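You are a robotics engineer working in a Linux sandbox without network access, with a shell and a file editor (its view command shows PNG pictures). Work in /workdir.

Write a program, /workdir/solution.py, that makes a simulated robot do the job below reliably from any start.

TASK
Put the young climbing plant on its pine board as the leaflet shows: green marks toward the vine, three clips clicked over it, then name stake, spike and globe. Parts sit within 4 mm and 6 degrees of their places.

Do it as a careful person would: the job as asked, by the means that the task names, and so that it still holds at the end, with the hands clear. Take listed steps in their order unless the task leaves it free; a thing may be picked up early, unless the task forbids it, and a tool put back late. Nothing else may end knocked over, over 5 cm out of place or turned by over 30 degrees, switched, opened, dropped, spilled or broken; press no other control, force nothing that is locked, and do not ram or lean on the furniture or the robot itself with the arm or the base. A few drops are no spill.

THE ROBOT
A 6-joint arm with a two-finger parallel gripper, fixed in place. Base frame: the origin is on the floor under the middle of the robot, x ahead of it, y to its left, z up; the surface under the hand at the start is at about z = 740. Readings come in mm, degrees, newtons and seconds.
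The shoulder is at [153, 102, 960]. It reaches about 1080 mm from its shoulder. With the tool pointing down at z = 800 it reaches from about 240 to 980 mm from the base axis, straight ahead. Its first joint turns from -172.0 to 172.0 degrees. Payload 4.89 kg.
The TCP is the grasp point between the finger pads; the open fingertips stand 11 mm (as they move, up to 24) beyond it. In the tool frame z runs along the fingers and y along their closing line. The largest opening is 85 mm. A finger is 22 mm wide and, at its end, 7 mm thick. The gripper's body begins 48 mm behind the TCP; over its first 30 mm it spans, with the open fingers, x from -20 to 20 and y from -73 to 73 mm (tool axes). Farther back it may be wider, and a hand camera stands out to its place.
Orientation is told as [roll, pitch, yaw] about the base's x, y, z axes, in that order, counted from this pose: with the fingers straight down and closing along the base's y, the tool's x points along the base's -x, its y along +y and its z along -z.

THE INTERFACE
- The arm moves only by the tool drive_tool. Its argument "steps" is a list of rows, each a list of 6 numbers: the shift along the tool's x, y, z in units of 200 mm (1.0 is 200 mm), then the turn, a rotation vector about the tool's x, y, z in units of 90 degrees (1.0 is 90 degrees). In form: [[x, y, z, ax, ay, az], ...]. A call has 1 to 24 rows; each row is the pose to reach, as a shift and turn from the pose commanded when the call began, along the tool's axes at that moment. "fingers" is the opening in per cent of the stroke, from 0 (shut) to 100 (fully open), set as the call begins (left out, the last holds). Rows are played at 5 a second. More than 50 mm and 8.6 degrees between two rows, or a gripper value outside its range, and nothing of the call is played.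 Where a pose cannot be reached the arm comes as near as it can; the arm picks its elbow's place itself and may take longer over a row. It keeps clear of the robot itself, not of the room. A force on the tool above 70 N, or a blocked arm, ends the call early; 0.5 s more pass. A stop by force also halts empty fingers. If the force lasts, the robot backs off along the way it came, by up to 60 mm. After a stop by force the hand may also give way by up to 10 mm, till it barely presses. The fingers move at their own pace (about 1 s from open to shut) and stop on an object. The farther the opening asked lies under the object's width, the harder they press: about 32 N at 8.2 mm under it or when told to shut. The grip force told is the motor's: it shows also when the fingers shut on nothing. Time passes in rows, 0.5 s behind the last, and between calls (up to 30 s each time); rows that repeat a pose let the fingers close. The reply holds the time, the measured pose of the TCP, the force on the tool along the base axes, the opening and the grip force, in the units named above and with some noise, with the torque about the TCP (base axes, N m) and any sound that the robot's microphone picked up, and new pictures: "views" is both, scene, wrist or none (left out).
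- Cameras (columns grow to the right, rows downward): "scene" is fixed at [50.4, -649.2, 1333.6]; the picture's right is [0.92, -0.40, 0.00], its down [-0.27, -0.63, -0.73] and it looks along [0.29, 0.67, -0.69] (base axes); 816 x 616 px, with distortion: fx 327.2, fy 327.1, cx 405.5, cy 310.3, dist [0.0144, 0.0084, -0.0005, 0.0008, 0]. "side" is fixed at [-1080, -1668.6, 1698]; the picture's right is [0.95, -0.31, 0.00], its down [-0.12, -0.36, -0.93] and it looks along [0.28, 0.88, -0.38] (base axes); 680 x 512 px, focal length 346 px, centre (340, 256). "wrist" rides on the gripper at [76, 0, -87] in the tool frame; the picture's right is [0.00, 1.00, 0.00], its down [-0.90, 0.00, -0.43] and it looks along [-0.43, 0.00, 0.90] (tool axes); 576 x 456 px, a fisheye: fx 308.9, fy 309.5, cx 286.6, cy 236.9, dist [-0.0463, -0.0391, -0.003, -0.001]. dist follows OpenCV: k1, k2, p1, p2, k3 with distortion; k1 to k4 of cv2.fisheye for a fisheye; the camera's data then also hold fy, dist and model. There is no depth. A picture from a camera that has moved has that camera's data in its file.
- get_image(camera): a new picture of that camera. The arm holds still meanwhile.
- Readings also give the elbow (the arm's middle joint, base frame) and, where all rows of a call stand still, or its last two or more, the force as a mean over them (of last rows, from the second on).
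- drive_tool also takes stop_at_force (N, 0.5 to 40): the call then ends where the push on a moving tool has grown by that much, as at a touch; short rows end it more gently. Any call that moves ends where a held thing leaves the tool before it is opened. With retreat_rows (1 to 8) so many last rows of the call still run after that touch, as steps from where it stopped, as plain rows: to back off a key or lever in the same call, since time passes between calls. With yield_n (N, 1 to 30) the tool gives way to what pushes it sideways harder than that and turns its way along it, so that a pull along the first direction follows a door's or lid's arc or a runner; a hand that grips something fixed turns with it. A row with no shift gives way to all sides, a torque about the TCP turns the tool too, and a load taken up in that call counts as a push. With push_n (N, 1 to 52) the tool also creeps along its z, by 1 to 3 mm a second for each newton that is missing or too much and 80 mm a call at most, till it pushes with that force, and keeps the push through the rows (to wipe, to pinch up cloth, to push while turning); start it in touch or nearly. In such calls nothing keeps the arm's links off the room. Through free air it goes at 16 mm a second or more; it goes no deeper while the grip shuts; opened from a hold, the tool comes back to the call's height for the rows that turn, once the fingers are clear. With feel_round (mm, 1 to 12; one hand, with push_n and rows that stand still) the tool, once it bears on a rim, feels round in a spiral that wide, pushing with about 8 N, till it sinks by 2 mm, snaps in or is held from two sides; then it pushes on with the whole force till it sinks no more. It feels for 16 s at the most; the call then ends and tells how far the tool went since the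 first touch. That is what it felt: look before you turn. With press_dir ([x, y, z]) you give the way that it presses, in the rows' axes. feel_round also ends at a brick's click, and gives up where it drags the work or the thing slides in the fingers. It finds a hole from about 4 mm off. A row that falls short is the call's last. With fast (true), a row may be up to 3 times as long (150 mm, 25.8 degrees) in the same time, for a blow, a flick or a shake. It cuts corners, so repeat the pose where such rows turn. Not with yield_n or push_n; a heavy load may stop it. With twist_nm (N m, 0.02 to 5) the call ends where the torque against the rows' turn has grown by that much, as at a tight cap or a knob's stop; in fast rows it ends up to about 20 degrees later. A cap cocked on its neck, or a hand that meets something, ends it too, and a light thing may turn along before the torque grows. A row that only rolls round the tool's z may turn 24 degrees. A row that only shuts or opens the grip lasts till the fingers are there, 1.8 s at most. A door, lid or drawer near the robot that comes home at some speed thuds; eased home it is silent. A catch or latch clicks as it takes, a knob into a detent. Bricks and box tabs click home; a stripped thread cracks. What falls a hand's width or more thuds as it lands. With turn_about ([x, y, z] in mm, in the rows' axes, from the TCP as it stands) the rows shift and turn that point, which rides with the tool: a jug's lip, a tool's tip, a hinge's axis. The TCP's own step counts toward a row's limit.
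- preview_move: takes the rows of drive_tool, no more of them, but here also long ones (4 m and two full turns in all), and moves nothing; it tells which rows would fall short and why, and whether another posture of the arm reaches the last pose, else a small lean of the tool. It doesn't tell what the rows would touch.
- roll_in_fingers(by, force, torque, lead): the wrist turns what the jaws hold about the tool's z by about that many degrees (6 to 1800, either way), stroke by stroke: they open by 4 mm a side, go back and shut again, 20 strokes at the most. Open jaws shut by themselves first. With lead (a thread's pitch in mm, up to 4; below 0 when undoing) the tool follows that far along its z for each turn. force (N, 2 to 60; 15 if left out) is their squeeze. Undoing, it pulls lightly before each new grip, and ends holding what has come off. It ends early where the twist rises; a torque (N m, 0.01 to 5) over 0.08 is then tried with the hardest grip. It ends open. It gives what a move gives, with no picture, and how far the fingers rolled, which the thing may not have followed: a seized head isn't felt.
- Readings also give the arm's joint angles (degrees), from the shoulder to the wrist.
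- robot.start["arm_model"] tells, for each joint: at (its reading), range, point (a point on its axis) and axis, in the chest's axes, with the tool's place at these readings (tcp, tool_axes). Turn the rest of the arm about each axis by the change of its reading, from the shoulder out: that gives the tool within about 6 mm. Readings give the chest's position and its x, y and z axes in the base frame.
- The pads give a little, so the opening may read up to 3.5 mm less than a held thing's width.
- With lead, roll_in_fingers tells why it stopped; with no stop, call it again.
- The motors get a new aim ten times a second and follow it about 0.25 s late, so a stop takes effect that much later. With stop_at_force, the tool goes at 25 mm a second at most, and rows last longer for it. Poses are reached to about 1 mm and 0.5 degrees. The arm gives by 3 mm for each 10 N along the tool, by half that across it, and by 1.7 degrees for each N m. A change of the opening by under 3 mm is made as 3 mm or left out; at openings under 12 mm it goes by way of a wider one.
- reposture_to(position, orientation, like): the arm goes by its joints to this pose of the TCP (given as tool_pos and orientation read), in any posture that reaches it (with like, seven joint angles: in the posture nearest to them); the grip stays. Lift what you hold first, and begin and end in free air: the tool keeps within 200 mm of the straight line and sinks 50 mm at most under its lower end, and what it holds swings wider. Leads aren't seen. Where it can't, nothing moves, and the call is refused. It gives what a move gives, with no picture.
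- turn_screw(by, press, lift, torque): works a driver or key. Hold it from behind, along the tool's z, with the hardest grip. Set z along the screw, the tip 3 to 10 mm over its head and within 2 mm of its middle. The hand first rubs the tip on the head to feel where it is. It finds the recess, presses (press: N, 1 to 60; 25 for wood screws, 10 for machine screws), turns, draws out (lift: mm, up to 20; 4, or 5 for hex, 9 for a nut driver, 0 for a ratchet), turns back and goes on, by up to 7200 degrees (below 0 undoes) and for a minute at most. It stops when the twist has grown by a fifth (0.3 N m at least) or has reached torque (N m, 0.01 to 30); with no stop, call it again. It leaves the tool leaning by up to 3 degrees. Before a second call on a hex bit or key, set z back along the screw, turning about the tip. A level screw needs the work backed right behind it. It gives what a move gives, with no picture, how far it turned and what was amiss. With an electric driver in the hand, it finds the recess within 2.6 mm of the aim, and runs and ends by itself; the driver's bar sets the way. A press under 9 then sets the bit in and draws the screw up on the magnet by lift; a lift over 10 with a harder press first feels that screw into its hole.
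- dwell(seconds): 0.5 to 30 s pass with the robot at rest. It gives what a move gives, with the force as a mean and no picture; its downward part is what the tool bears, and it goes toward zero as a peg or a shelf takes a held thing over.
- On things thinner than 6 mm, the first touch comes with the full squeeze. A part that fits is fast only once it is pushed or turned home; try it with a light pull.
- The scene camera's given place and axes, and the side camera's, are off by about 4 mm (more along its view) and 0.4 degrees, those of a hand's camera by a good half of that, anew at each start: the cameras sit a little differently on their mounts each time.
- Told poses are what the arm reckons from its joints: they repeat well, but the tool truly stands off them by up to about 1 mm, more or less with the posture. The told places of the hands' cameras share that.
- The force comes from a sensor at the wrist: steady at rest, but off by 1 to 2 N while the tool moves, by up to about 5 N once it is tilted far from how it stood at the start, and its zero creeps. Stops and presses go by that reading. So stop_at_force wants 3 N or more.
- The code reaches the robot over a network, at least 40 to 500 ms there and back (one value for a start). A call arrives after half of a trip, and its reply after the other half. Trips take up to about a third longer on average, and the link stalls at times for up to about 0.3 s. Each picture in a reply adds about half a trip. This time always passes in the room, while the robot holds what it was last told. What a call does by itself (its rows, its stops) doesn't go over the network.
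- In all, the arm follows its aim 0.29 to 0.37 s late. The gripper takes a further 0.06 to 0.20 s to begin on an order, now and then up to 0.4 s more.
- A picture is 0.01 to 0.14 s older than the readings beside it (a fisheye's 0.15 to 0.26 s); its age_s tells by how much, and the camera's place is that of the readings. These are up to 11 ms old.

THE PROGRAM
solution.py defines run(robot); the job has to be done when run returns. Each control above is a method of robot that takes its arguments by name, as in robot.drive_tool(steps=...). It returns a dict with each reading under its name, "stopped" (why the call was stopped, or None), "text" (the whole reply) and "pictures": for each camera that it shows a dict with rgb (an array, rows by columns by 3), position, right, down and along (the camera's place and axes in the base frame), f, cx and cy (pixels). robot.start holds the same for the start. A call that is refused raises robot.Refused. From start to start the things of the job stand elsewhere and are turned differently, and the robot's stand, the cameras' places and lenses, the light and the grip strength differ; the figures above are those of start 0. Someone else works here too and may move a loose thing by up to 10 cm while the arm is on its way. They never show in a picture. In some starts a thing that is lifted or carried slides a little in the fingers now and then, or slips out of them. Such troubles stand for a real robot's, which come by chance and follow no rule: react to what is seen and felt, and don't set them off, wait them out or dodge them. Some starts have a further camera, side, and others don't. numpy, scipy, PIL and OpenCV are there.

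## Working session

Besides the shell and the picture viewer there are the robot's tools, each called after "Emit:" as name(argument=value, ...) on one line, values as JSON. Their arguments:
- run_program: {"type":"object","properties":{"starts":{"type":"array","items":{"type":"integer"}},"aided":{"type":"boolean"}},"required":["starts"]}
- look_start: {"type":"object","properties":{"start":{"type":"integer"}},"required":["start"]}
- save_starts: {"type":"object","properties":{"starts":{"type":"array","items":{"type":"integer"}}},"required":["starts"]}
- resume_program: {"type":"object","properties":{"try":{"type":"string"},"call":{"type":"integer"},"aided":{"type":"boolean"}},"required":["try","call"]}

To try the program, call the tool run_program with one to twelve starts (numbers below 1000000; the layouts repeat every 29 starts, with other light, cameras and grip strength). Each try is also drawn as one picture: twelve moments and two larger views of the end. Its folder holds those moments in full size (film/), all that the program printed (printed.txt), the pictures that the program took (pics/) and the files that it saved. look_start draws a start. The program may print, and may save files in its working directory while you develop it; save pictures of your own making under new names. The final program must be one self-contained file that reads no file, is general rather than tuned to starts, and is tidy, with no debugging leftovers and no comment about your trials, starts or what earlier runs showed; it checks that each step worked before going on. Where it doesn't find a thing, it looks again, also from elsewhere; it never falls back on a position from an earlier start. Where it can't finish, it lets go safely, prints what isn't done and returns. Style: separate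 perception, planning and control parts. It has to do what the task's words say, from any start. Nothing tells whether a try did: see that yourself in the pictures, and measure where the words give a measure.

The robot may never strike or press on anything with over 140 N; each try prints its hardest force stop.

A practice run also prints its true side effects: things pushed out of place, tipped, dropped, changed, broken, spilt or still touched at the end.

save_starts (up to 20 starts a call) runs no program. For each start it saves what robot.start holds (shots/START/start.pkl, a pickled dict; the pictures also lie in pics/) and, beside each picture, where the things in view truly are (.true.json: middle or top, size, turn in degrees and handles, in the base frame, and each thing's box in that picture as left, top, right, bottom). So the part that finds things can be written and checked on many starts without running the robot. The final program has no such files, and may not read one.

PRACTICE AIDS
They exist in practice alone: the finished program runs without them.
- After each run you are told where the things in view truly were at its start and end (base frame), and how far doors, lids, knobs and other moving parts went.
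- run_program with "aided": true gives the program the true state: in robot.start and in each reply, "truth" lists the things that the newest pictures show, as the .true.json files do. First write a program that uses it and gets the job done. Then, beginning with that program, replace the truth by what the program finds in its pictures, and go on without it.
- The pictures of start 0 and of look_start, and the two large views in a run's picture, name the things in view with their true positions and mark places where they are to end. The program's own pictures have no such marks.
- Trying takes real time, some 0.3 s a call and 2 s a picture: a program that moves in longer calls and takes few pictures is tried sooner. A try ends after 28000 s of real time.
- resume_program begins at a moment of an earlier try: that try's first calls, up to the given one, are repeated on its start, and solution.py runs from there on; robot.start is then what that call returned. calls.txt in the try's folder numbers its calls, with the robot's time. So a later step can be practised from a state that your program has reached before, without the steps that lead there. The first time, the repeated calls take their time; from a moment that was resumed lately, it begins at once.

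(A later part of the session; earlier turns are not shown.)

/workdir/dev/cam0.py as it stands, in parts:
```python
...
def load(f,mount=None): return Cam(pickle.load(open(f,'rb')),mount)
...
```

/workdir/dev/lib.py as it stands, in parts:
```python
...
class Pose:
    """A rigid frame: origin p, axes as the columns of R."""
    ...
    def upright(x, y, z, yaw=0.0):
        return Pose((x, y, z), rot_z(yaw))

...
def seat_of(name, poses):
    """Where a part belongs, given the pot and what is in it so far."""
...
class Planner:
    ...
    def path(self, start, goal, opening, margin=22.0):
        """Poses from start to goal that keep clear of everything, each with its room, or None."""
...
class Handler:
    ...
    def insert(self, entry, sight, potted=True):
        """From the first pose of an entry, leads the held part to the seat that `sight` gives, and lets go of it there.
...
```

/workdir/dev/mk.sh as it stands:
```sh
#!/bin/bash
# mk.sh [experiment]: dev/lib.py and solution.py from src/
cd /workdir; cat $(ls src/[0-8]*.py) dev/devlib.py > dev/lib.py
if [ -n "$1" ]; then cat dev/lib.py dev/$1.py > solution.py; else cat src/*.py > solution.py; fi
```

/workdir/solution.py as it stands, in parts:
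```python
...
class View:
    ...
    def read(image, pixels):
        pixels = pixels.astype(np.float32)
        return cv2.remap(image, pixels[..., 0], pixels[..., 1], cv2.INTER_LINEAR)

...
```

Emit:
run_program(starts=[1063,1064,1065,1066,1067,1068,1069,1070,1071,1072,1073,1074])

```text
start 1063: the program ran to its end; ended at 776 s after 375 calls; force stops 0; side effects: none; picture: runs/116_start1063/film.png
truly, at the start (base frame, mm): filled nursery pot middle [774.0, -58.0, 811.0], turned -149.0 degrees; notched pine board middle [446.0, 9.0, 767.0], turned 44.0 degrees; young climbing plant middle [524.0, 141.0, 918.0], turned -46.0 degrees; white name stake middle [851.0, -379.0, 797.0], turned -46.0 degrees; clay watering spike middle [777.0, -235.0, 788.0], turned -34.0 degrees; blue watering globe middle [966.0, -230.0, 797.0], turned 145.0 degrees; green vine clip middle [837.0, -470.0, 754.0], turned -117.0 degrees; green vine clip middle [695.0, -205.0, 756.0], turned 21.0 degrees; green vine clip middle [617.0, -206.0, 756.0], turned 85.0 degrees
truly, at the end (base frame, mm): filled nursery pot middle [775.0, -54.0, 811.0], turned 0.0 degrees; notched pine board middle [775.0, -25.0, 979.0], turned 0.0 degrees; young climbing plant middle [774.0, -61.0, 980.0], turned 0.0 degrees; white name stake middle [728.0, -87.0, 868.0], turned 0.0 degrees; clay watering spike middle [822.0, -81.0, 843.0], turned 73.0 degrees; blue watering globe middle [822.0, -80.0, 892.0], turned -146.0 degrees; green vine clip middle [775.0, -38.0, 1064.0], turned 0.0 degrees; green vine clip middle [775.0, -38.0, 994.0], turned 0.0 degrees; green vine clip middle [775.0, -38.0, 924.0], turned 0.0 degrees
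truly, parts that move: mailer right front ear turns from 90 (shut) to 0 (open) degrees: -0 at the start, -0 to -0 on the way, -0 at the end; mailer front wall turns from 90 (shut) to 0 (open) degrees: 0 at the start, 0 to 0 on the way, 0 at the end; mailer left front ear turns from 90 (shut) to 0 (open) degrees: -0 at the start, -0 to -0 on the way, -0 at the end

start 1064: the program ran to its end; ended at 633 s after 363 calls; force stops 0; side effects: none; picture: runs/116_start1064/film.png
truly, at the start (base frame, mm): filled nursery pot middle [767.0, -95.0, 811.0], turned -45.0 degrees; notched pine board middle [509.0, -57.0, 767.0], turned 45.0 degrees; young climbing plant middle [586.0, 76.0, 918.0], turned -45.0 degrees; white name stake middle [918.0, -440.0, 797.0], turned -45.0 degrees; clay watering spike middle [663.0, -238.0, 788.0], turned -90.0 degrees; blue watering globe middle [985.0, -275.0, 797.0], turned -91.0 degrees; green vine clip middle [814.0, -246.0, 756.0], turned -68.0 degrees; green vine clip middle [830.0, -182.0, 756.0], turned -64.0 degrees; green vine clip middle [810.0, -378.0, 756.0], turned 106.0 degrees
truly, at the end (base frame, mm): filled nursery pot middle [769.0, -95.0, 811.0], turned -4.0 degrees; notched pine board middle [770.0, -66.0, 979.0], turned -4.0 degrees; young climbing plant middle [768.0, -103.0, 980.0], turned -4.0 degrees; white name stake middle [719.0, -125.0, 868.0], turned -4.0 degrees; clay watering spike middle [814.0, -126.0, 843.0], turned 26.0 degrees; blue watering globe middle [815.0, -125.0, 892.0], turned -26.0 degrees; green vine clip middle [769.0, -79.0, 994.0], turned -4.0 degrees; green vine clip middle [769.0, -79.0, 924.0], turned -4.0 degrees; green vine clip middle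 [769.0, -79.0, 1064.0], turned -4.0 degrees

start 1065: the program ran to its end; ended at 808 s after 377 calls; force stops 0; side effects: none; picture: runs/116_start1065/film.png
truly, at the start (base frame, mm): filled nursery pot middle [828.0, -85.0, 811.0], turned -45.0 degrees; notched pine board middle [570.0, -45.0, 767.0], turned 45.0 degrees; young climbing plant middle [647.0, 88.0, 918.0], turned -45.0 degrees; white name stake middle [977.0, -430.0, 797.0], turned -45.0 degrees; clay watering spike middle [919.0, -228.0, 788.0], turned 32.0 degrees; blue watering globe middle [1004.0, -341.0, 797.0], turned 119.0 degrees; green vine clip middle [956.0, -123.0, 756.0], turned -144.0 degrees; green vine clip middle [932.0, -457.0, 756.0], turned -17.0 degrees; green vine clip middle [845.0, -243.0, 756.0], turned 144.0 degrees; staking kit board middle [796.0, -117.0, 761.0], turned -45.0 degrees
truly, at the end (base frame, mm): filled nursery pot middle [830.0, -84.0, 811.0], turned -10.0 degrees; notched pine board middle [834.0, -56.0, 979.0], turned -10.0 degrees; young climbing plant middle [828.0, -92.0, 980.0], turned -9.0 degrees; white name stake middle [778.0, -109.0, 868.0], turned -10.0 degrees; clay watering spike middle [871.0, -120.0, 843.0], turned 77.0 degrees; blue watering globe middle [872.0, -119.0, 892.0], turned -151.0 degrees; green vine clip middle [832.0, -68.0, 994.0], turned -10.0 degrees; green vine clip middle [832.0, -68.0, 1064.0], turned -10.0 degrees; green vine clip middle [832.0, -68.0, 924.0], turned -10.0 degrees

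start 1066: the program ran to its end; ended at 770 s after 371 calls; force stops 0; side effects: none; picture: runs/116_start1066/film.png
truly, at the start (base frame, mm): filled nursery pot middle [600.0, -106.0, 811.0], turned 32.0 degrees; notched pine board middle [420.0, 142.0, 767.0], turned 1.0 degrees; young climbing plant middle [568.0, 184.0, 918.0], turned -89.0 degrees; white name stake middle [448.0, -418.0, 797.0], turned -89.0 degrees; clay watering spike middle [562.0, -284.0, 788.0], turned -175.0 degrees; blue watering globe middle [605.0, -417.0, 797.0], turned -125.0 degrees; green vine clip middle [666.0, -308.0, 756.0], turned -126.0 degrees; green vine clip middle [414.0, -161.0, 756.0], turned 98.0 degrees; green vine clip middle [478.0, -377.0, 756.0], turned -64.0 degrees; staking kit board middle [534.0, -66.0, 761.0], turned -89.0 degrees
truly, at the end (base frame, mm): filled nursery pot middle [634.0, -109.0, 811.0], turned -13.0 degrees; notched pine board middle [640.0, -80.0, 979.0], turned -13.0 degrees; young climbing plant middle [632.0, -116.0, 980.0], turned -12.0 degrees; white name stake middle [581.0, -131.0, 868.0], turned -13.0 degrees; clay watering spike middle [674.0, -146.0, 843.0], turned -54.0 degrees; blue watering globe middle [674.0, -145.0, 892.0], turned -24.0 degrees; green vine clip middle [637.0, -92.0, 924.0], turned -13.0 degrees; green vine clip middle [637.0, -92.0, 994.0], turned -13.0 degrees; green vine clip middle [637.0, -92.0, 1064.0], turned -13.0 degrees

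start 1067: the program ran to its end; ended at 688 s after 332 calls; force stops 0; side effects: none; picture: runs/116_start1067/film.png
truly, at the start (base frame, mm): filled nursery pot middle [732.0, 11.0, 811.0], turned -45.0 degrees; notched pine board middle [474.0, 49.0, 767.0], turned 45.0 degrees; young climbing plant middle [550.0, 182.0, 918.0], turned -45.0 degrees; white name stake middle [882.0, -334.0, 797.0], turned -45.0 degrees; clay watering spike middle [804.0, -83.0, 788.0], turned -58.0 degrees; blue watering globe middle [1016.0, -268.0, 797.0], turned -52.0 degrees; green vine clip middle [831.0, -234.0, 756.0], turned -68.0 degrees; green vine clip middle [630.0, -123.0, 756.0], turned -66.0 degrees; green vine clip middle [801.0, -316.0, 756.0], turned -116.0 degrees; staking kit board middle [700.0, -21.0, 761.0], turned -45.0 degrees
truly, at the end (base frame, mm): filled nursery pot middle [732.0, 12.0, 811.0], turned 9.0 degrees; notched pine board middle [727.0, 41.0, 979.0], turned 10.0 degrees; young climbing plant middle [733.0, 5.0, 980.0], turned 10.0 degrees; white name stake middle [690.0, -29.0, 868.0], turned 9.0 degrees; clay watering spike middle [783.0, -8.0, 843.0], turned -58.0 degrees; blue watering globe middle [784.0, -7.0, 892.0], turned 43.0 degrees; green vine clip middle [729.0, 28.0, 1064.0], turned 10.0 degrees; green vine clip middle [729.0, 28.0, 924.0], turned 10.0 degrees; green vine clip middle [729.0, 28.0, 994.0], turned 10.0 degrees
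truly, parts that move: mailer left front ear turns from 90 (shut) to 0 (open) degrees: -0 at the start, -0 to -0 on the way, -0 at the end; mailer front wall turns from 90 (shut) to 0 (open) degrees: 0 at the start, 0 to 0 on the way, 0 at the end; mailer right front ear turns from 90 (shut) to 0 (open) degrees: -0 at the start, -0 to -0 on the way, -0 at the end

start 1068: the program ran to its end; ended at 725 s after 355 calls; force stops 0; side effects: none; picture: runs/116_start1068/film.png
truly, at the start (base frame, mm): filled nursery pot middle [714.0, -43.0, 811.0], turned 140.0 degrees; notched pine board middle [433.0, -6.0, 767.0], turned 47.0 degrees; young climbing plant middle [506.0, 129.0, 918.0], turned -43.0 degrees; white name stake middle [852.0, -378.0, 797.0], turned -43.0 degrees; clay watering spike middle [782.0, -402.0, 788.0], turned -88.0 degrees; blue watering globe middle [862.0, -225.0, 797.0], turned -31.0 degrees; green vine clip middle [803.0, -141.0, 756.0], turned 19.0 degrees; green vine clip middle [876.0, -433.0, 756.0], turned 174.0 degrees; green vine clip middle [648.0, -268.0, 756.0], turned -67.0 degrees; staking kit board middle [661.0, -70.0, 761.0], turned -43.0 degrees
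truly, at the end (base frame, mm): filled nursery pot middle [710.0, -39.0, 811.0], turned 23.0 degrees; notched pine board middle [698.0, -12.0, 979.0], turned 24.0 degrees; young climbing plant middle [713.0, -48.0, 980.0], turned 23.0 degrees; white name stake middle [679.0, -89.0, 868.0], turned 23.0 degrees; clay watering spike middle [765.0, -46.0, 843.0], turned 57.0 degrees; blue watering globe middle [764.0, -45.0, 892.0], turned 78.0 degrees; green vine clip middle [703.0, -24.0, 924.0], turned 24.0 degrees; green vine clip middle [703.0, -24.0, 1064.0], turned 24.0 degrees; green vine clip middle [703.0, -24.0, 994.0], turned 24.0 degrees
truly, parts that move: mailer right front ear turns from 90 (shut) to 0 (open) degrees: -0 at the start, -0 to -0 on the way, -0 at the end; mailer front wall turns from 90 (shut) to 0 (open) degrees: 0 at the start, 0 to 0 on the way, 0 at the end; mailer left front ear turns from 90 (shut) to 0 (open) degrees: -0 at the start, -0 to -0 on the way, -0 at the end

start 1069: the program ran to its end; ended at 625 s after 354 calls; force stops 0; side effects: none; picture: runs/116_start1069/film.png
truly, at the start (base frame, mm): filled nursery pot middle [746.0, -59.0, 811.0], turned -17.0 degrees; notched pine board middle [459.0, 8.0, 767.0], turned 44.0 degrees; young climbing plant middle [538.0, 139.0, 918.0], turned -46.0 degrees; white name stake middle [859.0, -384.0, 797.0], turned -46.0 degrees; clay watering spike middle [595.0, -185.0, 788.0], turned 149.0 degrees; blue watering globe middle [971.0, -240.0, 797.0], turned -70.0 degrees; green vine clip middle [638.0, -230.0, 756.0], turned 37.0 degrees; green vine clip middle [864.0, -453.0, 756.0], turned -126.0 degrees; green vine clip middle [930.0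, -177.0, 756.0], turned 92.0 degrees
truly, at the end (base frame, mm): filled nursery pot middle [749.0, -61.0, 811.0], turned -2.0 degrees; notched pine board middle [750.0, -32.0, 979.0], turned -2.0 degrees; young climbing plant middle [748.0, -69.0, 980.0], turned -1.0 degrees; white name stake middle [700.0, -93.0, 868.0], turned -2.0 degrees; clay watering spike middle [795.0, -90.0, 843.0], turned -81.0 degrees; blue watering globe middle [796.0, -90.0, 892.0], turned -1.0 degrees; green vine clip middle [749.0, -45.0, 994.0], turned -2.0 degrees; green vine clip middle [749.0, -45.0, 1064.0], turned -2.0 degrees; green vine clip middle [749.0, -45.0, 924.0], turned -2.0 degrees

start 1070: the program ran to its end; ended at 803 s after 396 calls; force stops 0; side effects: none; picture: runs/116_start1070/film.png
truly, at the start (base frame, mm): filled nursery pot middle [583.0, -202.0, 811.0], turned 138.0 degrees; notched pine board middle [415.0, 42.0, 767.0], turned 2.0 degrees; young climbing plant middle [561.0, 87.0, 918.0], turned -88.0 degrees; white name stake middle [452.0, -517.0, 797.0], turned -88.0 degrees; clay watering spike middle [572.0, -396.0, 788.0], turned 4.0 degrees; blue watering globe middle [527.0, -568.0, 797.0], turned 133.0 degrees; green vine clip middle [446.0, -422.0, 756.0], turned -81.0 degrees; green vine clip middle [490.0, -368.0, 756.0], turned 27.0 degrees; green vine clip middle [407.0, -547.0, 756.0], turned -168.0 degrees; staking kit board middle [532.0, -164.0, 761.0], turned -88.0 degrees
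truly, at the end (base frame, mm): filled nursery pot middle [616.0, -213.0, 811.0], turned -21.0 degrees; notched pine board middle [627.0, -185.0, 979.0], turned -21.0 degrees; young climbing plant middle [613.0, -220.0, 980.0], turned -20.0 degrees; white name stake middle [560.0, -227.0, 868.0], turned -20.0 degrees; clay watering spike middle [651.0, -255.0, 843.0], turned 118.0 degrees; blue watering globe middle [651.0, -255.0, 892.0], turned -118.0 degrees; green vine clip middle [622.0, -197.0, 994.0], turned -21.0 degrees; green vine clip middle [622.0, -197.0, 924.0], turned -21.0 degrees; green vine clip middle [622.0, -197.0, 1064.0], turned -21.0 degrees
clip 1: it slipped out of the fingers

start 1071: the program ran to its end; ended at 721 s after 371 calls; force stops 0; side effects: none; picture: runs/116_start1071/film.png
truly, at the start (base frame, mm): filled nursery pot middle [760.0, 1.0, 811.0], turned -127.0 degrees; notched pine board middle [496.0, 23.0, 767.0], turned 45.0 degrees; young climbing plant middle [572.0, 157.0, 918.0], turned -45.0 degrees; white name stake middle [907.0, -358.0, 797.0], turned -45.0 degrees; clay watering spike middle [908.0, -110.0, 788.0], turned -72.0 degrees; blue watering globe middle [897.0, -227.0, 797.0], turned 168.0 degrees; green vine clip middle [793.0, -256.0, 756.0], turned -103.0 degrees; green vine clip middle [601.0, -155.0, 755.0], turned -72.0 degrees; green vine clip middle [794.0, -156.0, 756.0], turned -48.0 degrees; staking kit board middle [723.0, -46.0, 761.0], turned -45.0 degrees
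truly, at the end (base frame, mm): filled nursery pot middle [760.0, 2.0, 811.0], turned 4.0 degrees; notched pine board middle [758.0, 31.0, 979.0], turned 4.0 degrees; young climbing plant middle [761.0, -5.0, 980.0], turned 5.0 degrees; white name stake middle [716.0, -34.0, 868.0], turned 5.0 degrees; clay watering spike middle [810.0, -22.0, 843.0], turned -12.0 degrees; blue watering globe middle [810.0, -22.0, 892.0], turned -168.0 degrees; green vine clip middle [759.0, 19.0, 1064.0], turned 4.0 degrees; green vine clip middle [759.0, 19.0, 994.0], turned 4.0 degrees; green vine clip middle [759.0, 19.0, 924.0], turned 4.0 degrees
truly, parts that move: mailer front wall turns from 90 (shut) to 0 (open) degrees: 0 at the start, 0 to 0 on the way, 0 at the end; mailer right front ear turns from 90 (shut) to 0 (open) degrees: -0 at the start, -0 to -0 on the way, -0 at the end; mailer left front ear turns from 90 (shut) to 0 (open) degrees: -0 at the start, -0 to -0 on the way, -0 at the end; mailer left inner wall turns from 90 (shut) to 0 (open) degrees: 0 at the start, 0 to 0 on the way, 0 at the end; mailer left outer wall turns from 90 (shut) to 0 (open) degrees: -0 at the start, -0 to -0 on the way, -0 at the end; mailer right inner wall turns from 90 (shut) to 0 (open) degrees: 0 at the start, 0 to 0 on the way, 0 at the end; mailer right outer wall turns from 90 (shut) to 0 (open) degrees: -0 at the start, -0 to -0 on the way, -0 at the end
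globe: it slipped out of the fingers

start 1072: the program ran to its end; ended at 723 s after 372 calls; force stops 0; side effects: none; picture: runs/116_start1072/film.png
truly, at the start (base frame, mm): filled nursery pot middle [595.0, 246.0, 811.0], turned 28.0 degrees; notched pine board middle [332.0, 262.0, 767.0], turned 45.0 degrees; young climbing plant middle [409.0, 395.0, 918.0], turned -45.0 degrees; white name stake middle [741.0, -122.0, 797.0], turned -45.0 degrees; clay watering spike middle [671.0, -4.0, 788.0], turned 36.0 degrees; blue watering globe middle [862.0, -11.0, 797.0], turned 81.0 degrees; green vine clip middle [794.0, -136.0, 756.0], turned -164.0 degrees; green vine clip middle [752.0, 120.0, 756.0], turned -105.0 degrees; green vine clip middle [624.0, 79.0, 756.0], turned 58.0 degrees; staking kit board middle [559.0, 191.0, 761.0], turned -45.0 degrees
truly, at the end (base frame, mm): filled nursery pot middle [591.0, 250.0, 811.0], turned 23.0 degrees; notched pine board middle [578.0, 277.0, 979.0], turned 24.0 degrees; young climbing plant middle [593.0, 242.0, 980.0], turned 24.0 degrees; white name stake middle [560.0, 200.0, 868.0], turned 23.0 degrees; clay watering spike middle [645.0, 243.0, 843.0], turned 166.0 degrees; blue watering globe middle [646.0, 244.0, 892.0], turned -171.0 degrees; green vine clip middle [584.0, 265.0, 1064.0], turned 24.0 degrees; green vine clip middle [584.0, 265.0, 994.0], turned 24.0 degrees; green vine clip middle [584.0, 265.0, 924.0], turned 24.0 degrees

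start 1073: the program ran to its end; ended at 959 s after 437 calls; force stops 0; side effects: none; picture: runs/116_start1073/film.png
truly, at the start (base frame, mm): filled nursery pot middle [581.0, -280.0, 811.0], turned -91.0 degrees; notched pine board middle [431.0, -67.0, 767.0], turned -1.0 degrees; young climbing plant middle [580.0, -30.0, 918.0], turned -91.0 degrees; white name stake middle [435.0, -627.0, 797.0], turned -91.0 degrees; clay watering spike middle [668.0, -481.0, 788.0], turned 149.0 degrees; blue watering globe middle [529.0, -553.0, 797.0], turned -31.0 degrees; green vine clip middle [478.0, -397.0, 756.0], turned -158.0 degrees; green vine clip middle [482.0, -484.0, 756.0], turned -44.0 degrees; green vine clip middle [366.0, -450.0, 754.0], turned -92.0 degrees
truly, at the end (base frame, mm): filled nursery pot middle [583.0, -280.0, 811.0], turned -31.0 degrees; notched pine board middle [597.0, -255.0, 979.0], turned -31.0 degrees; young climbing plant middle [579.0, -287.0, 980.0], turned -31.0 degrees; white name stake middle [525.0, -284.0, 868.0], turned -31.0 degrees; clay watering spike middle [609.0, -329.0, 843.0], turned 168.0 degrees; blue watering globe middle [610.0, -329.0, 892.0], turned 67.0 degrees; green vine clip middle [591.0, -266.0, 924.0], turned -31.0 degrees; green vine clip middle [591.0, -266.0, 994.0], turned -31.0 degrees; green vine clip middle [591.0, -266.0, 1064.0], turned -31.0 degrees
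truly, parts that move: mailer right front ear turns from 90 (shut) to 0 (open) degrees: -0 at the start, -0 to -0 on the way, -0 at the end; mailer front wall turns from 90 (shut) to 0 (open) degrees: 0 at the start, 0 to 0 on the way, 0 at the end; mailer right outer wall turns from 90 (shut) to 0 (open) degrees: -0 at the start, -0 to -0 on the way, -0 at the end; mailer right inner wall turns from 90 (shut) to 0 (open) degrees: 0 at the start, 0 to 0 on the way, 0 at the end; mailer left front ear turns from 90 (shut) to 0 (open) degrees: -0 at the start, -0 to -0 on the way, -0 at the end; mailer left inner wall turns from 90 (shut) to 0 (open) degrees: 0 at the start, 0 to 0 on the way, 0 at the end
spike: it slipped out of the fingers

start 1074: the program ran to its end; ended at 726 s after 362 calls; force stops 0; side effects: none; picture: runs/116_start1074/film.png
truly, at the start (base frame, mm): filled nursery pot middle [784.0, 34.0, 811.0], turned 38.0 degrees; notched pine board middle [480.0, 125.0, 767.0], turned 44.0 degrees; young climbing plant middle [559.0, 256.0, 918.0], turned -46.0 degrees; white name stake middle [883.0, -265.0, 797.0], turned -46.0 degrees; clay watering spike middle [833.0, -85.0, 788.0], turned -22.0 degrees; blue watering globe middle [978.0, -77.0, 797.0], turned -19.0 degrees; green vine clip middle [619.0, -83.0, 756.0], turned -108.0 degrees; green vine clip middle [889.0, -312.0, 756.0], turned 103.0 degrees; green vine clip middle [879.0, -123.0, 756.0], turned -48.0 degrees; staking kit board middle [705.0, 50.0, 761.0], turned -46.0 degrees
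truly, at the end (base frame, mm): filled nursery pot middle [784.0, 36.0, 811.0], turned 12.0 degrees; notched pine board middle [778.0, 65.0, 979.0], turned 12.0 degrees; young climbing plant middle [785.0, 28.0, 980.0], turned 12.0 degrees; white name stake middle [745.0, -6.0, 868.0], turned 12.0 degrees; clay watering spike middle [836.0, 19.0, 843.0], turned 11.0 degrees; blue watering globe middle [837.0, 19.0, 892.0], turned 48.0 degrees; green vine clip middle [781.0, 52.0, 924.0], turned 12.0 degrees; green vine clip middle [781.0, 52.0, 1064.0], turned 12.0 degrees; green vine clip middle [781.0, 52.0, 994.0], turned 12.0 degrees
clip 3: it slipped out of the fingers
```

```bash
cd /workdir && cat > /tmp/m.py <<'E'
import sys; sys.path.insert(0,'/workdir')
import numpy as np, solution as S
# pot x y yaw | board | plant | stake | spike | globe | clip  (heights were 979 980 868 843 892 924/994/1064 in all)
D={1056:"632 -202 -32|647 -176 -31|629 -209 -37|574 -205 -32|656 -251|656 -251|640 -187 -31",
1063:"775 -54 0|775 -25 0|774 -61 0|728 -87 0|822 -81|822 -80|775 -38 0",
1064:"769 -95 -4|770 -66 -4|768 -103 -4|719 -125 -4|814 -126|815 -125|769 -79 -4",
1065:"830 -84 -10|834 -56 -10|828 -92 -9|778 -109 -10|871 -120|872 -119|832 -68 -10",
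1066:"634 -109 -13|640 -80 -13|632 -116 -12|581 -131 -13|674 -146|674 -145|637 -92 -13",
1067:"732 12 9|727 41 10|733 5 10|690 -29 9|783 -8|784 -7|729 28 10",
1068:"710 -39 23|698 -12 24|713 -48 23|679 -89 23|765 -46|764 -45|703 -24 24",
1069:"749 -61 -2|750 -32 -2|748 -69 -1|700 -93 -2|795 -90|796 -90|749 -45 -2",
1070:"616 -213 -21|627 -185 -21|613 -220 -20|560 -227 -20|651 -255|651 -255|622 -197 -21",
1071:"760 2 4|758 31 4|761 -5 5|716 -34 5|810 -22|810 -22|759 19 4",
1072:"591 250 23|578 277 24|593 242 24|560 200 23|645 243|646 244|584 265 24",
1073:"583 -280 -31|597 -255 -31|579 -287 -31|525 -284 -31|609 -329|610 -329|591 -266 -31",
1074:"784 36 12|778 65 12|785 28 12|745 -6 12|836 19|837 19|781 52 12"}
N=['board','plant','stake','spike','globe','clip 1']; Z=[979,980,868,843,892,924]
C={'board':(0,0,200),'plant':(8,0,169),'stake':(0,0,44),'spike':(0,0,39),'globe':(0,0,48),'clip 1':(0,0,0)}
for k,s in D.items():
    r=[list(map(float,p.split())) for p in s.split('|')]
    P={'pot':S.Pose.upright(r[0][0],r[0][1],748.5,r[0][2]+90)}; out=[]
    for n in N: P[n]=S.seat_of(n,P)
    for n,z,v in zip(N,Z,r[1:]):
        out.append(f"{n} {np.linalg.norm(P[n](C[n])-(v[0],v[1],z)):.1f}mm"+(f"/{abs(v[2]-r[0][2]):.0f}deg" if len(v)>2 else ''))
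    print(k,'  '.join(out))
E
python3 /tmp/m.py
```

```text
1056 board 1.2mm/1deg  plant 1.4mm/5deg  stake 3.3mm/0deg  spike 1.0mm  globe 1.0mm  clip 1 1.3mm/1deg
1063 board 1.1mm/0deg  plant 1.5mm/0deg  stake 3.0mm/0deg  spike 1.7mm  globe 2.7mm  clip 1 1.1mm/0deg
1064 board 1.5mm/0deg  plant 0.7mm/0deg  stake 3.5mm/0deg  spike 1.0mm  globe 2.1mm  clip 1 1.6mm/0deg
1065 board 2.0mm/0deg  plant 0.8mm/1deg  stake 3.7mm/0deg  spike 0.8mm  globe 1.5mm  clip 1 1.3mm/0deg
1066 board 0.9mm/0deg  plant 1.0mm/1deg  stake 3.4mm/0deg  spike 1.6mm  globe 2.6mm  clip 1 1.1mm/0deg
1067 board 0.9mm/1deg  plant 1.1mm/1deg  stake 4.0mm/0deg  spike 1.0mm  globe 2.1mm  clip 1 1.0mm/1deg
1068 board 0.8mm/1deg  plant 1.7mm/0deg  stake 4.0mm/0deg  spike 1.1mm  globe 2.0mm  clip 1 0.9mm/1deg
1069 board 1.1mm/0deg  plant 0.9mm/1deg  stake 3.8mm/0deg  spike 1.3mm  globe 1.6mm  clip 1 1.3mm/0deg
1070 board 0.6mm/0deg  plant 0.7mm/1deg  stake 3.2mm/1deg  spike 2.1mm  globe 2.1mm  clip 1 0.5mm/0deg
1071 board 1.1mm/0deg  plant 1.2mm/1deg  stake 3.0mm/1deg  spike 1.6mm  globe 1.6mm  clip 1 0.5mm/0deg
1072 board 1.5mm/1deg  plant 1.4mm/1deg  stake 4.0mm/0deg  spike 1.2mm  globe 2.0mm  clip 1 0.9mm/1deg
1073 board 1.7mm/0deg  plant 0.5mm/0deg  stake 3.4mm/0deg  spike 0.6mm  globe 1.4mm  clip 1 1.1mm/0deg
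1074 board 0.7mm/0deg  plant 0.8mm/0deg  stake 3.0mm/0deg  spike 1.3mm  globe 1.5mm  clip 1 1.0mm/0deg
```

View /workdir/runs/116_start1073/film.png

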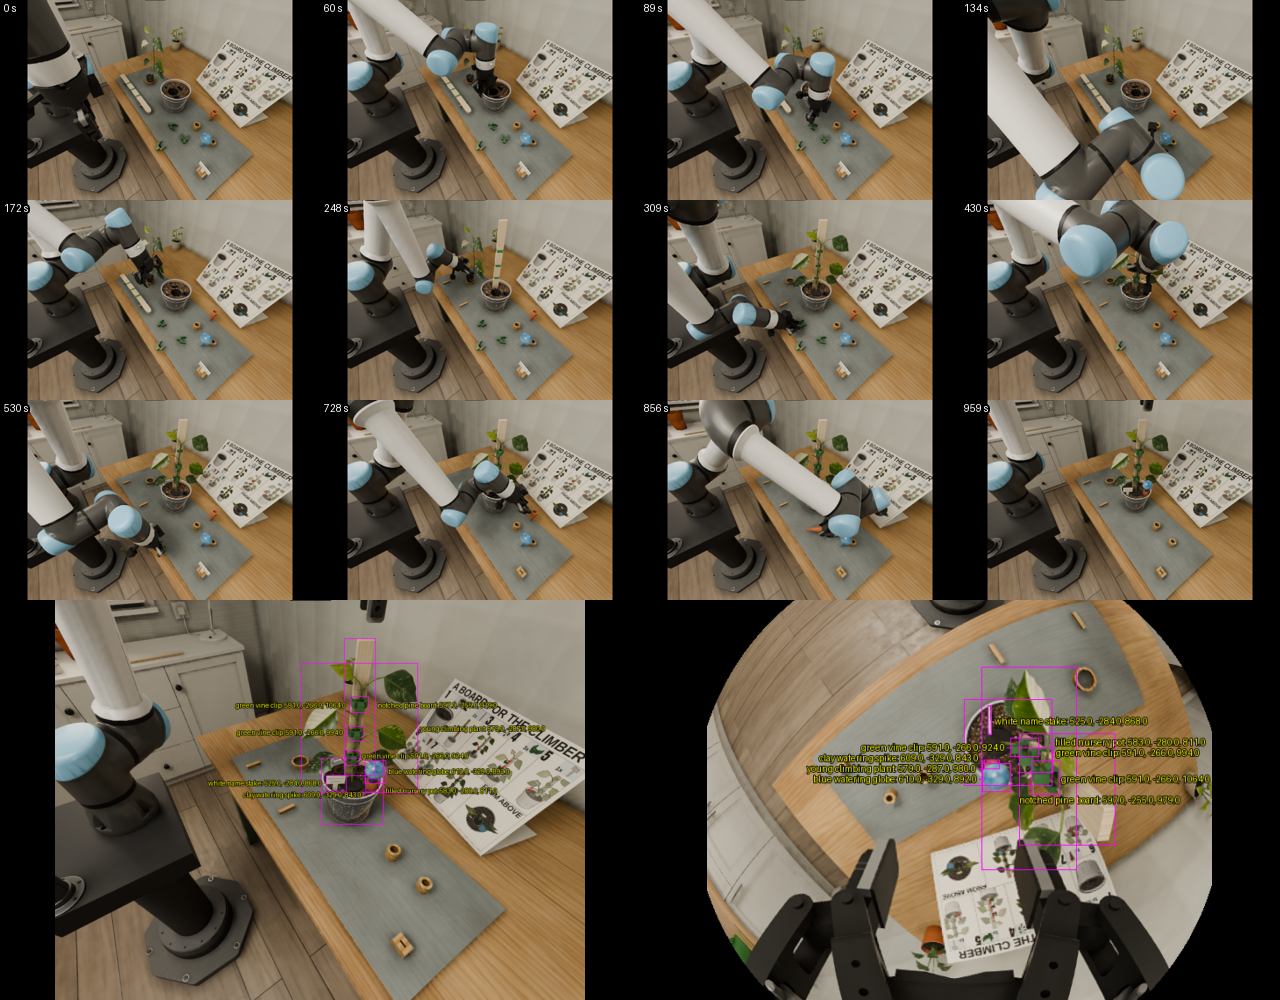

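```bash
cd /workdir; grep -n -i "stake" src/20_parts.py src/37_scene.py | cut -c1-170; sed -n 40,75p src/20_parts.py
```

```text
src/20_parts.py:11:# Stake, spike, globe: origin at the tip, z up; the stake's plate faces -x.
src/20_parts.py:18:STAKE_IN_POT = Pose((-30, 47.2, 75))
src/20_parts.py:21:STAKE_IN_HOLDER = Pose((-91, -350, 4))
src/20_parts.py:25:SMALL = CLIPS + ("stake",) + ROUND
src/20_parts.py:61:    return pot @ {"board": BOARD_IN_POT, "plant": PLANT_IN_POT, "stake": STAKE_IN_POT}[name]
src/20_parts.py:148:    "stake": coloured("pale", [extruded([(-2, 0), (2, 0), (6, 5), (6, 60), (-6, 60), (-6, 5)], -1, 1, 0),
src/20_parts.py:158:BLOBS = {name: Blob(skin([piece for _, piece in PIECES[name]], 4.5), 0.5) for name in ("clip", "stake", "spike", "globe")}
src/20_parts.py:159:BLOBS["stake"] = Blob(BLOBS["stake"].points * (0, 1, 1), 1.0)
src/37_scene.py:8:CONVINCING = {"pot": 0.55, "board": 0.5, "plant": 0.45, "clip": 0.55, "stake": 0.55, "spike": 0.55, "globe": 0.55}
src/37_scene.py:11:CLEAR = {"pot": 0.0, "board": 0.8, "plant": 0.68, "clip": 0.8, "stake": 0.7, "spike": 0.75, "globe": 0.75}
src/37_scene.py:14:        "plant": (1.0, 1.0, 2.0, 1.0, 0.3, 4.0), "clip": (2.5, 1.0, 1.0, 2, 2, 3), "stake": (0.5, 0.5, 0.3, 0.7, 1.0, 2.0),
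src/37_scene.py:96:        if name == "stake" and local.gap_to(STAKE_IN_HOLDER)[0] < 8:
src/37_scene.py:147:        elif guess.tilt > 30 or kind == "stake":
src/37_scene.py:166:        for rest, _, _ in RESTS[kind] if kind in ("stake",) + ROUND and height in (0, -MAT_THICK) else ():
src/37_scene.py:219:        count = 8 if kind in ("clip", "stake") else 3
src/37_scene.py:221:        if kind == "stake":
src/37_scene.py:222:            guesses.insert(0, (0.6, self.mat @ STAKE_IN_HOLDER))
          [(34.5, -49.5, 191), (23, -128, 140), (-6, -13, 26), (-31, 15, -22), (2.5, 0, 5)],
          [(32, -40, 308), (20, -117, 260), (-2, -14.5, 26.5), (-28, 15.5, -18), (0, 0, 4.5)]]


def kind_of(name):
    return name.split()[0]


def parent_of(name):
    """What a part is put into."""
    return "board" if name in CLIPS else "spike" if name == "globe" else "pot"


def seat_of(name, poses):
    """Where a part belongs, given the pot and what is in it so far."""
    pot = poses["pot"]
    if name in CLIPS:
        return poses["board"] @ Pose((CLIP_HOME, 0, NOTCHES[CLIPS.index(name)]))
    if name in ROUND:
        seat = Pose(poses["spike"](GLOBE_IN_SPIKE.p) if name == "globe" else pot(SPIKE_IN_POT.p), pot.R)
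        return seat @ Pose(R=rot_z(-21))
    return pot @ {"board": BOARD_IN_POT, "plant": PLANT_IN_POT, "stake": STAKE_IN_POT}[name]


def misfit(name, poses):
    """How far a part is from its place, and by how much it is turned."""
    error = seat_of(name, poses).inverse() @ poses[name]
    return float(np.linalg.norm(error.p)), error.tilt if name in ROUND else Pose().gap_to(error)[1]


def leaf_lines(leaf, count=11):
    """The midrib and the two edges of a leaf."""
    base, tip, upper, lower, bow = np.array(leaf, float)
    s = np.linspace(0, 1, count)[:, None]
    width = np.abs(np.sin(np.pi * s ** 0.8)) ** 0.9
    midrib = base + s * (tip - base) + 4 * s * (1 - s) * bow
```

```bash
cd /workdir && cat > /tmp/st.py <<'E'
import glob,pickle,numpy as np,collections
out=[]
for f in sorted(glob.glob('runs/*/meta.pkl')):
    if int(f.split('/')[1][:3])<75: continue
    try: m=pickle.load(open(f,'rb'))
    except Exception: continue
    for k in sorted((k for k in m if isinstance(k,int)),reverse=True)[:3]:
        T=m[k].get('truth') or []
        s=[t for t in T if 'name stake' in t['name']]; p=[t for t in T if 'nursery' in t['name']]; b=[t for t in T if 'pine' in t['name']]
        if s and p and abs(s[0]['centre'][2]-868)<2:
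            a=np.radians(p[0]['yaw']+90); d=np.subtract(s[0]['centre'],p[0]['centre'])
            out.append((d[0]*np.cos(a)+d[1]*np.sin(a),-d[0]*np.sin(a)+d[1]*np.cos(a),s[0]['tilt'])); ex=s[0]; break
o=np.array(out); print(len(o),'mean',o.mean(0).round(2),'sd',o.std(0).round(2),'min',o.min(0).round(1),'max',o.max(0).round(1))
print(collections.Counter(o[:,2])); print(ex)
for t in sorted(set(o[:,2])): print(t,o[o[:,2]==t,0].mean().round(2))
E
python3 /tmp/st.py; sed -n 146,151p src/20_parts.py
```

```text
97 mean [-33.15  46.86   3.85] sd [0.6  0.58 0.58] min [-34.5  45.7   1. ] max [-31.7  48.4   6. ]
Counter({np.float64(4.0): 82, np.float64(3.0): 9, np.float64(2.0): 3, np.float64(6.0): 1, np.float64(5.0): 1, np.float64(1.0): 1})
{'name': 'white name stake', 'centre': [579.0, -227.0, 868.0], 'size': [46.0, 2.0, 88.0], 'yaw': -18.0, 'tilt': 4, 'foot_top_z': [824.0, 912.0]}
1.0 -31.71
2.0 -32.49
3.0 -32.69
4.0 -33.23
5.0 -34.19
6.0 -33.48
              + coloured("leaf", [piece for leaf in LEAVES for piece in leaf_pieces(leaf)])),
    "clip": coloured("green", clip_pieces()),
    "stake": coloured("pale", [extruded([(-2, 0), (2, 0), (6, 5), (6, 60), (-6, 60), (-6, 5)], -1, 1, 0),
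                               extruded([(-23, 60), (23, 60), (23, 88), (-23, 88)], -1, 1, 0)]),
    "spike": coloured("clay", [turned([(3.5, 0), (4.3, 2), (11.5, 56)]),
                               turned([(14, 55.5), (15, 57), (15, 77), (14, 78)])]),
```

```bash
cd /workdir && cat > /tmp/st2.py <<'E'
import glob,pickle,numpy as np,collections
for f in sorted(glob.glob('runs/*/meta.pkl')):
    if int(f.split('/')[1][:3])<60: continue
    try: m=pickle.load(open(f,'rb'))
    except Exception: continue
    seq=[]
    for k in sorted(k for k in m if isinstance(k,int)):
        T=m[k].get('truth') or []
        s=[t for t in T if 'name stake' in t['name']]; p=[t for t in T if 'nursery' in t['name']]
        if s and p and abs(s[0]['centre'][2]-868)<2:
            a=np.radians(p[0]['yaw']+90); d=np.subtract(s[0]['centre'],p[0]['centre'])
            seq.append((k,round(d[0]*np.cos(a)+d[1]*np.sin(a),1),round(-d[0]*np.sin(a)+d[1]*np.cos(a),1),s[0]['tilt'],round((s[0]['yaw']-p[0]['yaw']+90)%180-90)))
    if seq and any(q[3] not in (3,4) for q in seq): print(f.split('/')[1],[tuple(map(float,q)) for q in (seq[0],seq[-1])],[q[3] for q in seq])
E
python3 /tmp/st2.py | cut -c1-220; grep -h "SITS stake" runs/{09,10,11}*/printed.txt | sed 's/.*SITS stake//' | python3 -c "
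import sys,re,numpy as np
a=np.array([list(map(float,re.findall(r'[\d.]+',l))) for l in sys.stdin if '[' in l]); print(len(a),a.mean(0),a.std(0),a.max(0))"
```

```text
063_start100 [(327.0, -32.8, 47.4, 6.0, 0.0), (385.0, -32.8, 47.4, 6.0, 0.0)] [6, 6, 6, 6, 6, 6, 6, 6, 6, 6, 6, 6, 6]
063_start103 [(289.0, -31.8, 46.6, 2.0, 0.0), (349.0, -32.7, 47.1, 3.0, 0.0)] [2, 2, 2, 2, 2, 2, 2, 2, 2, 3, 3, 3, 3]
078_start114 [(277.0, -32.6, 46.8, 2.0, 0.0), (336.0, -32.6, 46.8, 3.0, 0.0)] [2, 2, 2, 2, 2, 2, 3, 3, 3, 3, 3, 3, 3]
078_start118 [(343.0, -31.1, 47.0, 2.0, -1.0), (401.0, -32.1, 46.9, 2.0, 0.0)] [2, 2, 2, 2, 2, 2, 2, 2, 2, 2, 2, 2, 2]
078_start120 [(314.0, -32.8, 46.6, 2.0, 0.0), (371.0, -32.8, 46.6, 3.0, 0.0)] [2, 2, 2, 2, 3, 3, 3, 3, 3, 3, 3, 3, 3, 3]
083_start127 [(312.0, -32.0, 47.0, 2.0, 0.0), (373.0, -32.0, 47.0, 3.0, 0.0)] [2, 2, 2, 3, 3, 3, 3, 3, 3, 3, 3, 3, 3]
083_start130 [(309.0, -31.9, 47.1, 1.0, 0.0), (395.0, -32.8, 46.7, 2.0, 0.0)] [1, 1, 1, 1, 1, 1, 2, 2, 2, 2, 2, 2, 2, 2, 2, 2, 2, 2, 2, 2]
083_start134 [(308.0, -32.9, 46.1, 2.0, 0.0), (369.0, -33.7, 46.7, 3.0, 0.0)] [2, 2, 2, 2, 2, 2, 2, 2, 2, 2, 2, 2, 2, 3]
085_start137 [(349.0, -32.7, 47.6, 2.0, -1.0), (410.0, -33.7, 47.4, 3.0, -1.0)] [2, 2, 2, 2, 2, 2, 2, 3, 3, 3, 3, 3, 3, 3]
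085_start142 [(291.0, -352.7, 32.4, 6.0, -64.0), (371.0, -32.8, 46.7, 4.0, 1.0)] [6, 4, 4, 4, 4, 4, 4, 4, 4, 4, 4, 4, 4, 4, 4, 4]
086_start151 [(272.0, -372.6, -93.9, 5.0, -50.0), (351.0, -33.0, 47.1, 4.0, 0.0)] [5, 4, 4, 4, 4, 4, 4, 4, 4, 4, 4, 4, 4, 4, 4]
086_start152 [(312.0, -32.1, 47.1, 2.0, 0.0), (373.0, -32.1, 47.1, 3.0, 0.0)] [2, 2, 2, 2, 2, 2, 2, 2, 2, 2, 3, 3, 3, 3]
087_start162 [(284.0, -32.8, 46.9, 2.0, 0.0), (345.0, -33.3, 47.7, 4.0, 0.0)] [2, 2, 2, 2, 3, 3, 3, 3, 3, 3, 3, 3, 3, 4]
092_start1005 [(316.0, -32.5, 46.4, 2.0, 0.0), (375.0, -32.5, 46.4, 3.0, 0.0)] [2, 2, 2, 3, 3, 3, 3, 3, 3, 3, 3, 3, 3]
092_start170 [(314.0, -31.7, 47.9, 2.0, 0.0), (381.0, -31.7, 47.9, 3.0, 0.0)] [2, 2, 2, 2, 2, 2, 2, 2, 2, 2, 2, 2, 2, 2, 2, 3]
092_start172 [(281.0, -31.8, 46.3, 2.0, -1.0), (340.0, -32.8, 46.4, 4.0, -1.0)] [2, 2, 2, 3, 3, 3, 3, 3, 3, 3, 3, 3, 4]
092_start173 [(309.0, -32.2, 47.0, 2.0, 0.0), (368.0, -32.6, 46.1, 2.0, 0.0)] [2, 2, 2, 2, 2, 2, 2, 2, 2, 2, 2, 2, 2]
092_start175 [(298.0, -32.2, 45.7, 2.0, 1.0), (357.0, -33.2, 45.9, 3.0, 0.0)] [2, 2, 2, 3, 3, 3, 3, 3, 3, 3, 3, 3, 3]
105_start202 [(348.0, -372.6, 13.7, 15.0, -68.0), (474.0, -33.5, 47.7, 6.0, 0.0)] [15, 6, 6, 6, 6, 6, 6, 6, 6, 6, 6, 6, 6, 6, 6, 6, 6, 6, 6, 6, 6, 6]
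105_start203 [(460.0, -34.2, 47.2, 5.0, 0.0), (519.0, -34.2, 47.2, 5.0, 0.0)] [5, 5, 5, 5, 5, 5, 5, 5, 5, 5, 5, 5, 5, 5]
112_start1037 [(376.0, -31.7, 47.8, 1.0, -1.0), (437.0, -31.7, 47.8, 1.0, -1.0)] [1, 1, 1, 1, 1, 1, 1, 1, 1, 1, 1, 1, 1]
39 [1.3974359  3.67692308] [0.44288517 0.612461  ] [2.5 5.1]
```

```bash
cd /workdir && cmp solution.py v/solution_113.py && wc -l solution.py && sed -n 1,24p solution.py && echo ---- && grep -n -i -E "debug|todo|trial|truth|pickle|open\(|imwrite|imread|\.save|earlier run|start [0-9]|sleep" solution.py; echo ---- ; grep -n "print(" solution.py; grep -n "Refused" solution.py; grep -n -A1 "^# =====" solution.py | grep -v "=====" | grep "#"; python3 - <<'E'
import ast,re,collections
s=open('solution.py').read(); t=ast.parse(s); words=collections.Counter(re.findall(r'\w+',s))
names=[n.name for n in ast.walk(t) if isinstance(n,(ast.FunctionDef,ast.ClassDef))]
names+=[x.id for n in t.body if isinstance(n,ast.Assign) for g in n.targets for x in ast.walk(g) if isinstance(x,ast.Name)]
names+=[a.asname or a.name for n in t.body if isinstance(n,(ast.Import,ast.ImportFrom)) for a in n.names]
print('unused:',[n for n in names if words[n]<2 and not n.startswith('__')])
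E
```

```text
2859 solution.py
import copy
import functools
import itertools
import math

import cv2
import numpy as np
from scipy import ndimage
from scipy.spatial import ConvexHull, cKDTree
from scipy.spatial.transform import Rotation

# ======================================================================================
# Geometry (millimetres and degrees throughout)
# ======================================================================================

X, Y, Z = np.eye(3)
TOOL_DOWN = np.diag([-1.0, 1.0, -1.0])


def unit(v):
    v = np.asarray(v, float)
    return v / np.linalg.norm(v, axis=-1, keepdims=True)


----
----
2706:            print(f"The {name} may sit crooked.")
2786:                print(f"{label}: {trouble}")
2850:                print(f"Standing clear: {trouble}")
2858:        print("Not done:", ", ".join(name for name in PARTS[1:] if name not in job.done))
2209:            except self.robot.Refused as refusal:
13-# Geometry (millimetres and degrees throughout)
216-# The kit: shapes of its parts, and where each belongs
218-# Mat: origin in the middle of its top, x away from the robot; it carries wooden holders.
382-# Perception: pictures, colours and the fitting of shapes
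703-# Perception: searching the bench
952-# Perception: what is believed of the parts
1264-# Planning: the arm's kinematics and the hand's shape
1430-# Planning: obstacles and paths
1629-# Planning: grasps, ways into the pot, and viewpoints
2149-# Control: moving the arm and the fingers
2258-# Control: looking, picking and placing
2603-# The job
unused: []
```

```bash
cd /workdir && python3 - <<'E'
p='src/10_geometry.py'; s=open(p).read()
doc='''"""Stakes a young climbing plant: board, plant, three clips, name stake, spike and globe go into the pot in that order.

Perception fits models of the kit's parts to the hand camera's pictures (View, Scene). Planning chooses grasps, viewpoints
and collision-free paths from those poses (Planner). Control moves the arm under force stops, checks each step, and finds
and retakes a part that has been moved or has slipped (Arm, Handler, Job).
"""

'''
open(p,'w').write(doc+s)
E
bash dev/mk.sh; diff solution.py v/solution_113.py | head -12; awk 'length>126' solution.py; python3 -c "import solution; print([hasattr(solution,n) for n in 'View Scene Planner Arm Handler Job run'.split()])"; cp solution.py v/solution_117.py
```

```text
1,7d0
< """Stakes a young climbing plant: board, plant, three clips, name stake, spike and globe go into the pot in that order.
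< 
< Perception fits models of the kit's parts to the hand camera's pictures (View, Scene). Planning chooses grasps, viewpoints
< and collision-free paths from those poses (Planner). Control moves the arm under force stops, checks each step, and finds
< and retakes a part that has been moved or has slipped (Arm, Handler, Job).
< """
< 
[True, True, True, True, True, True, True]
```

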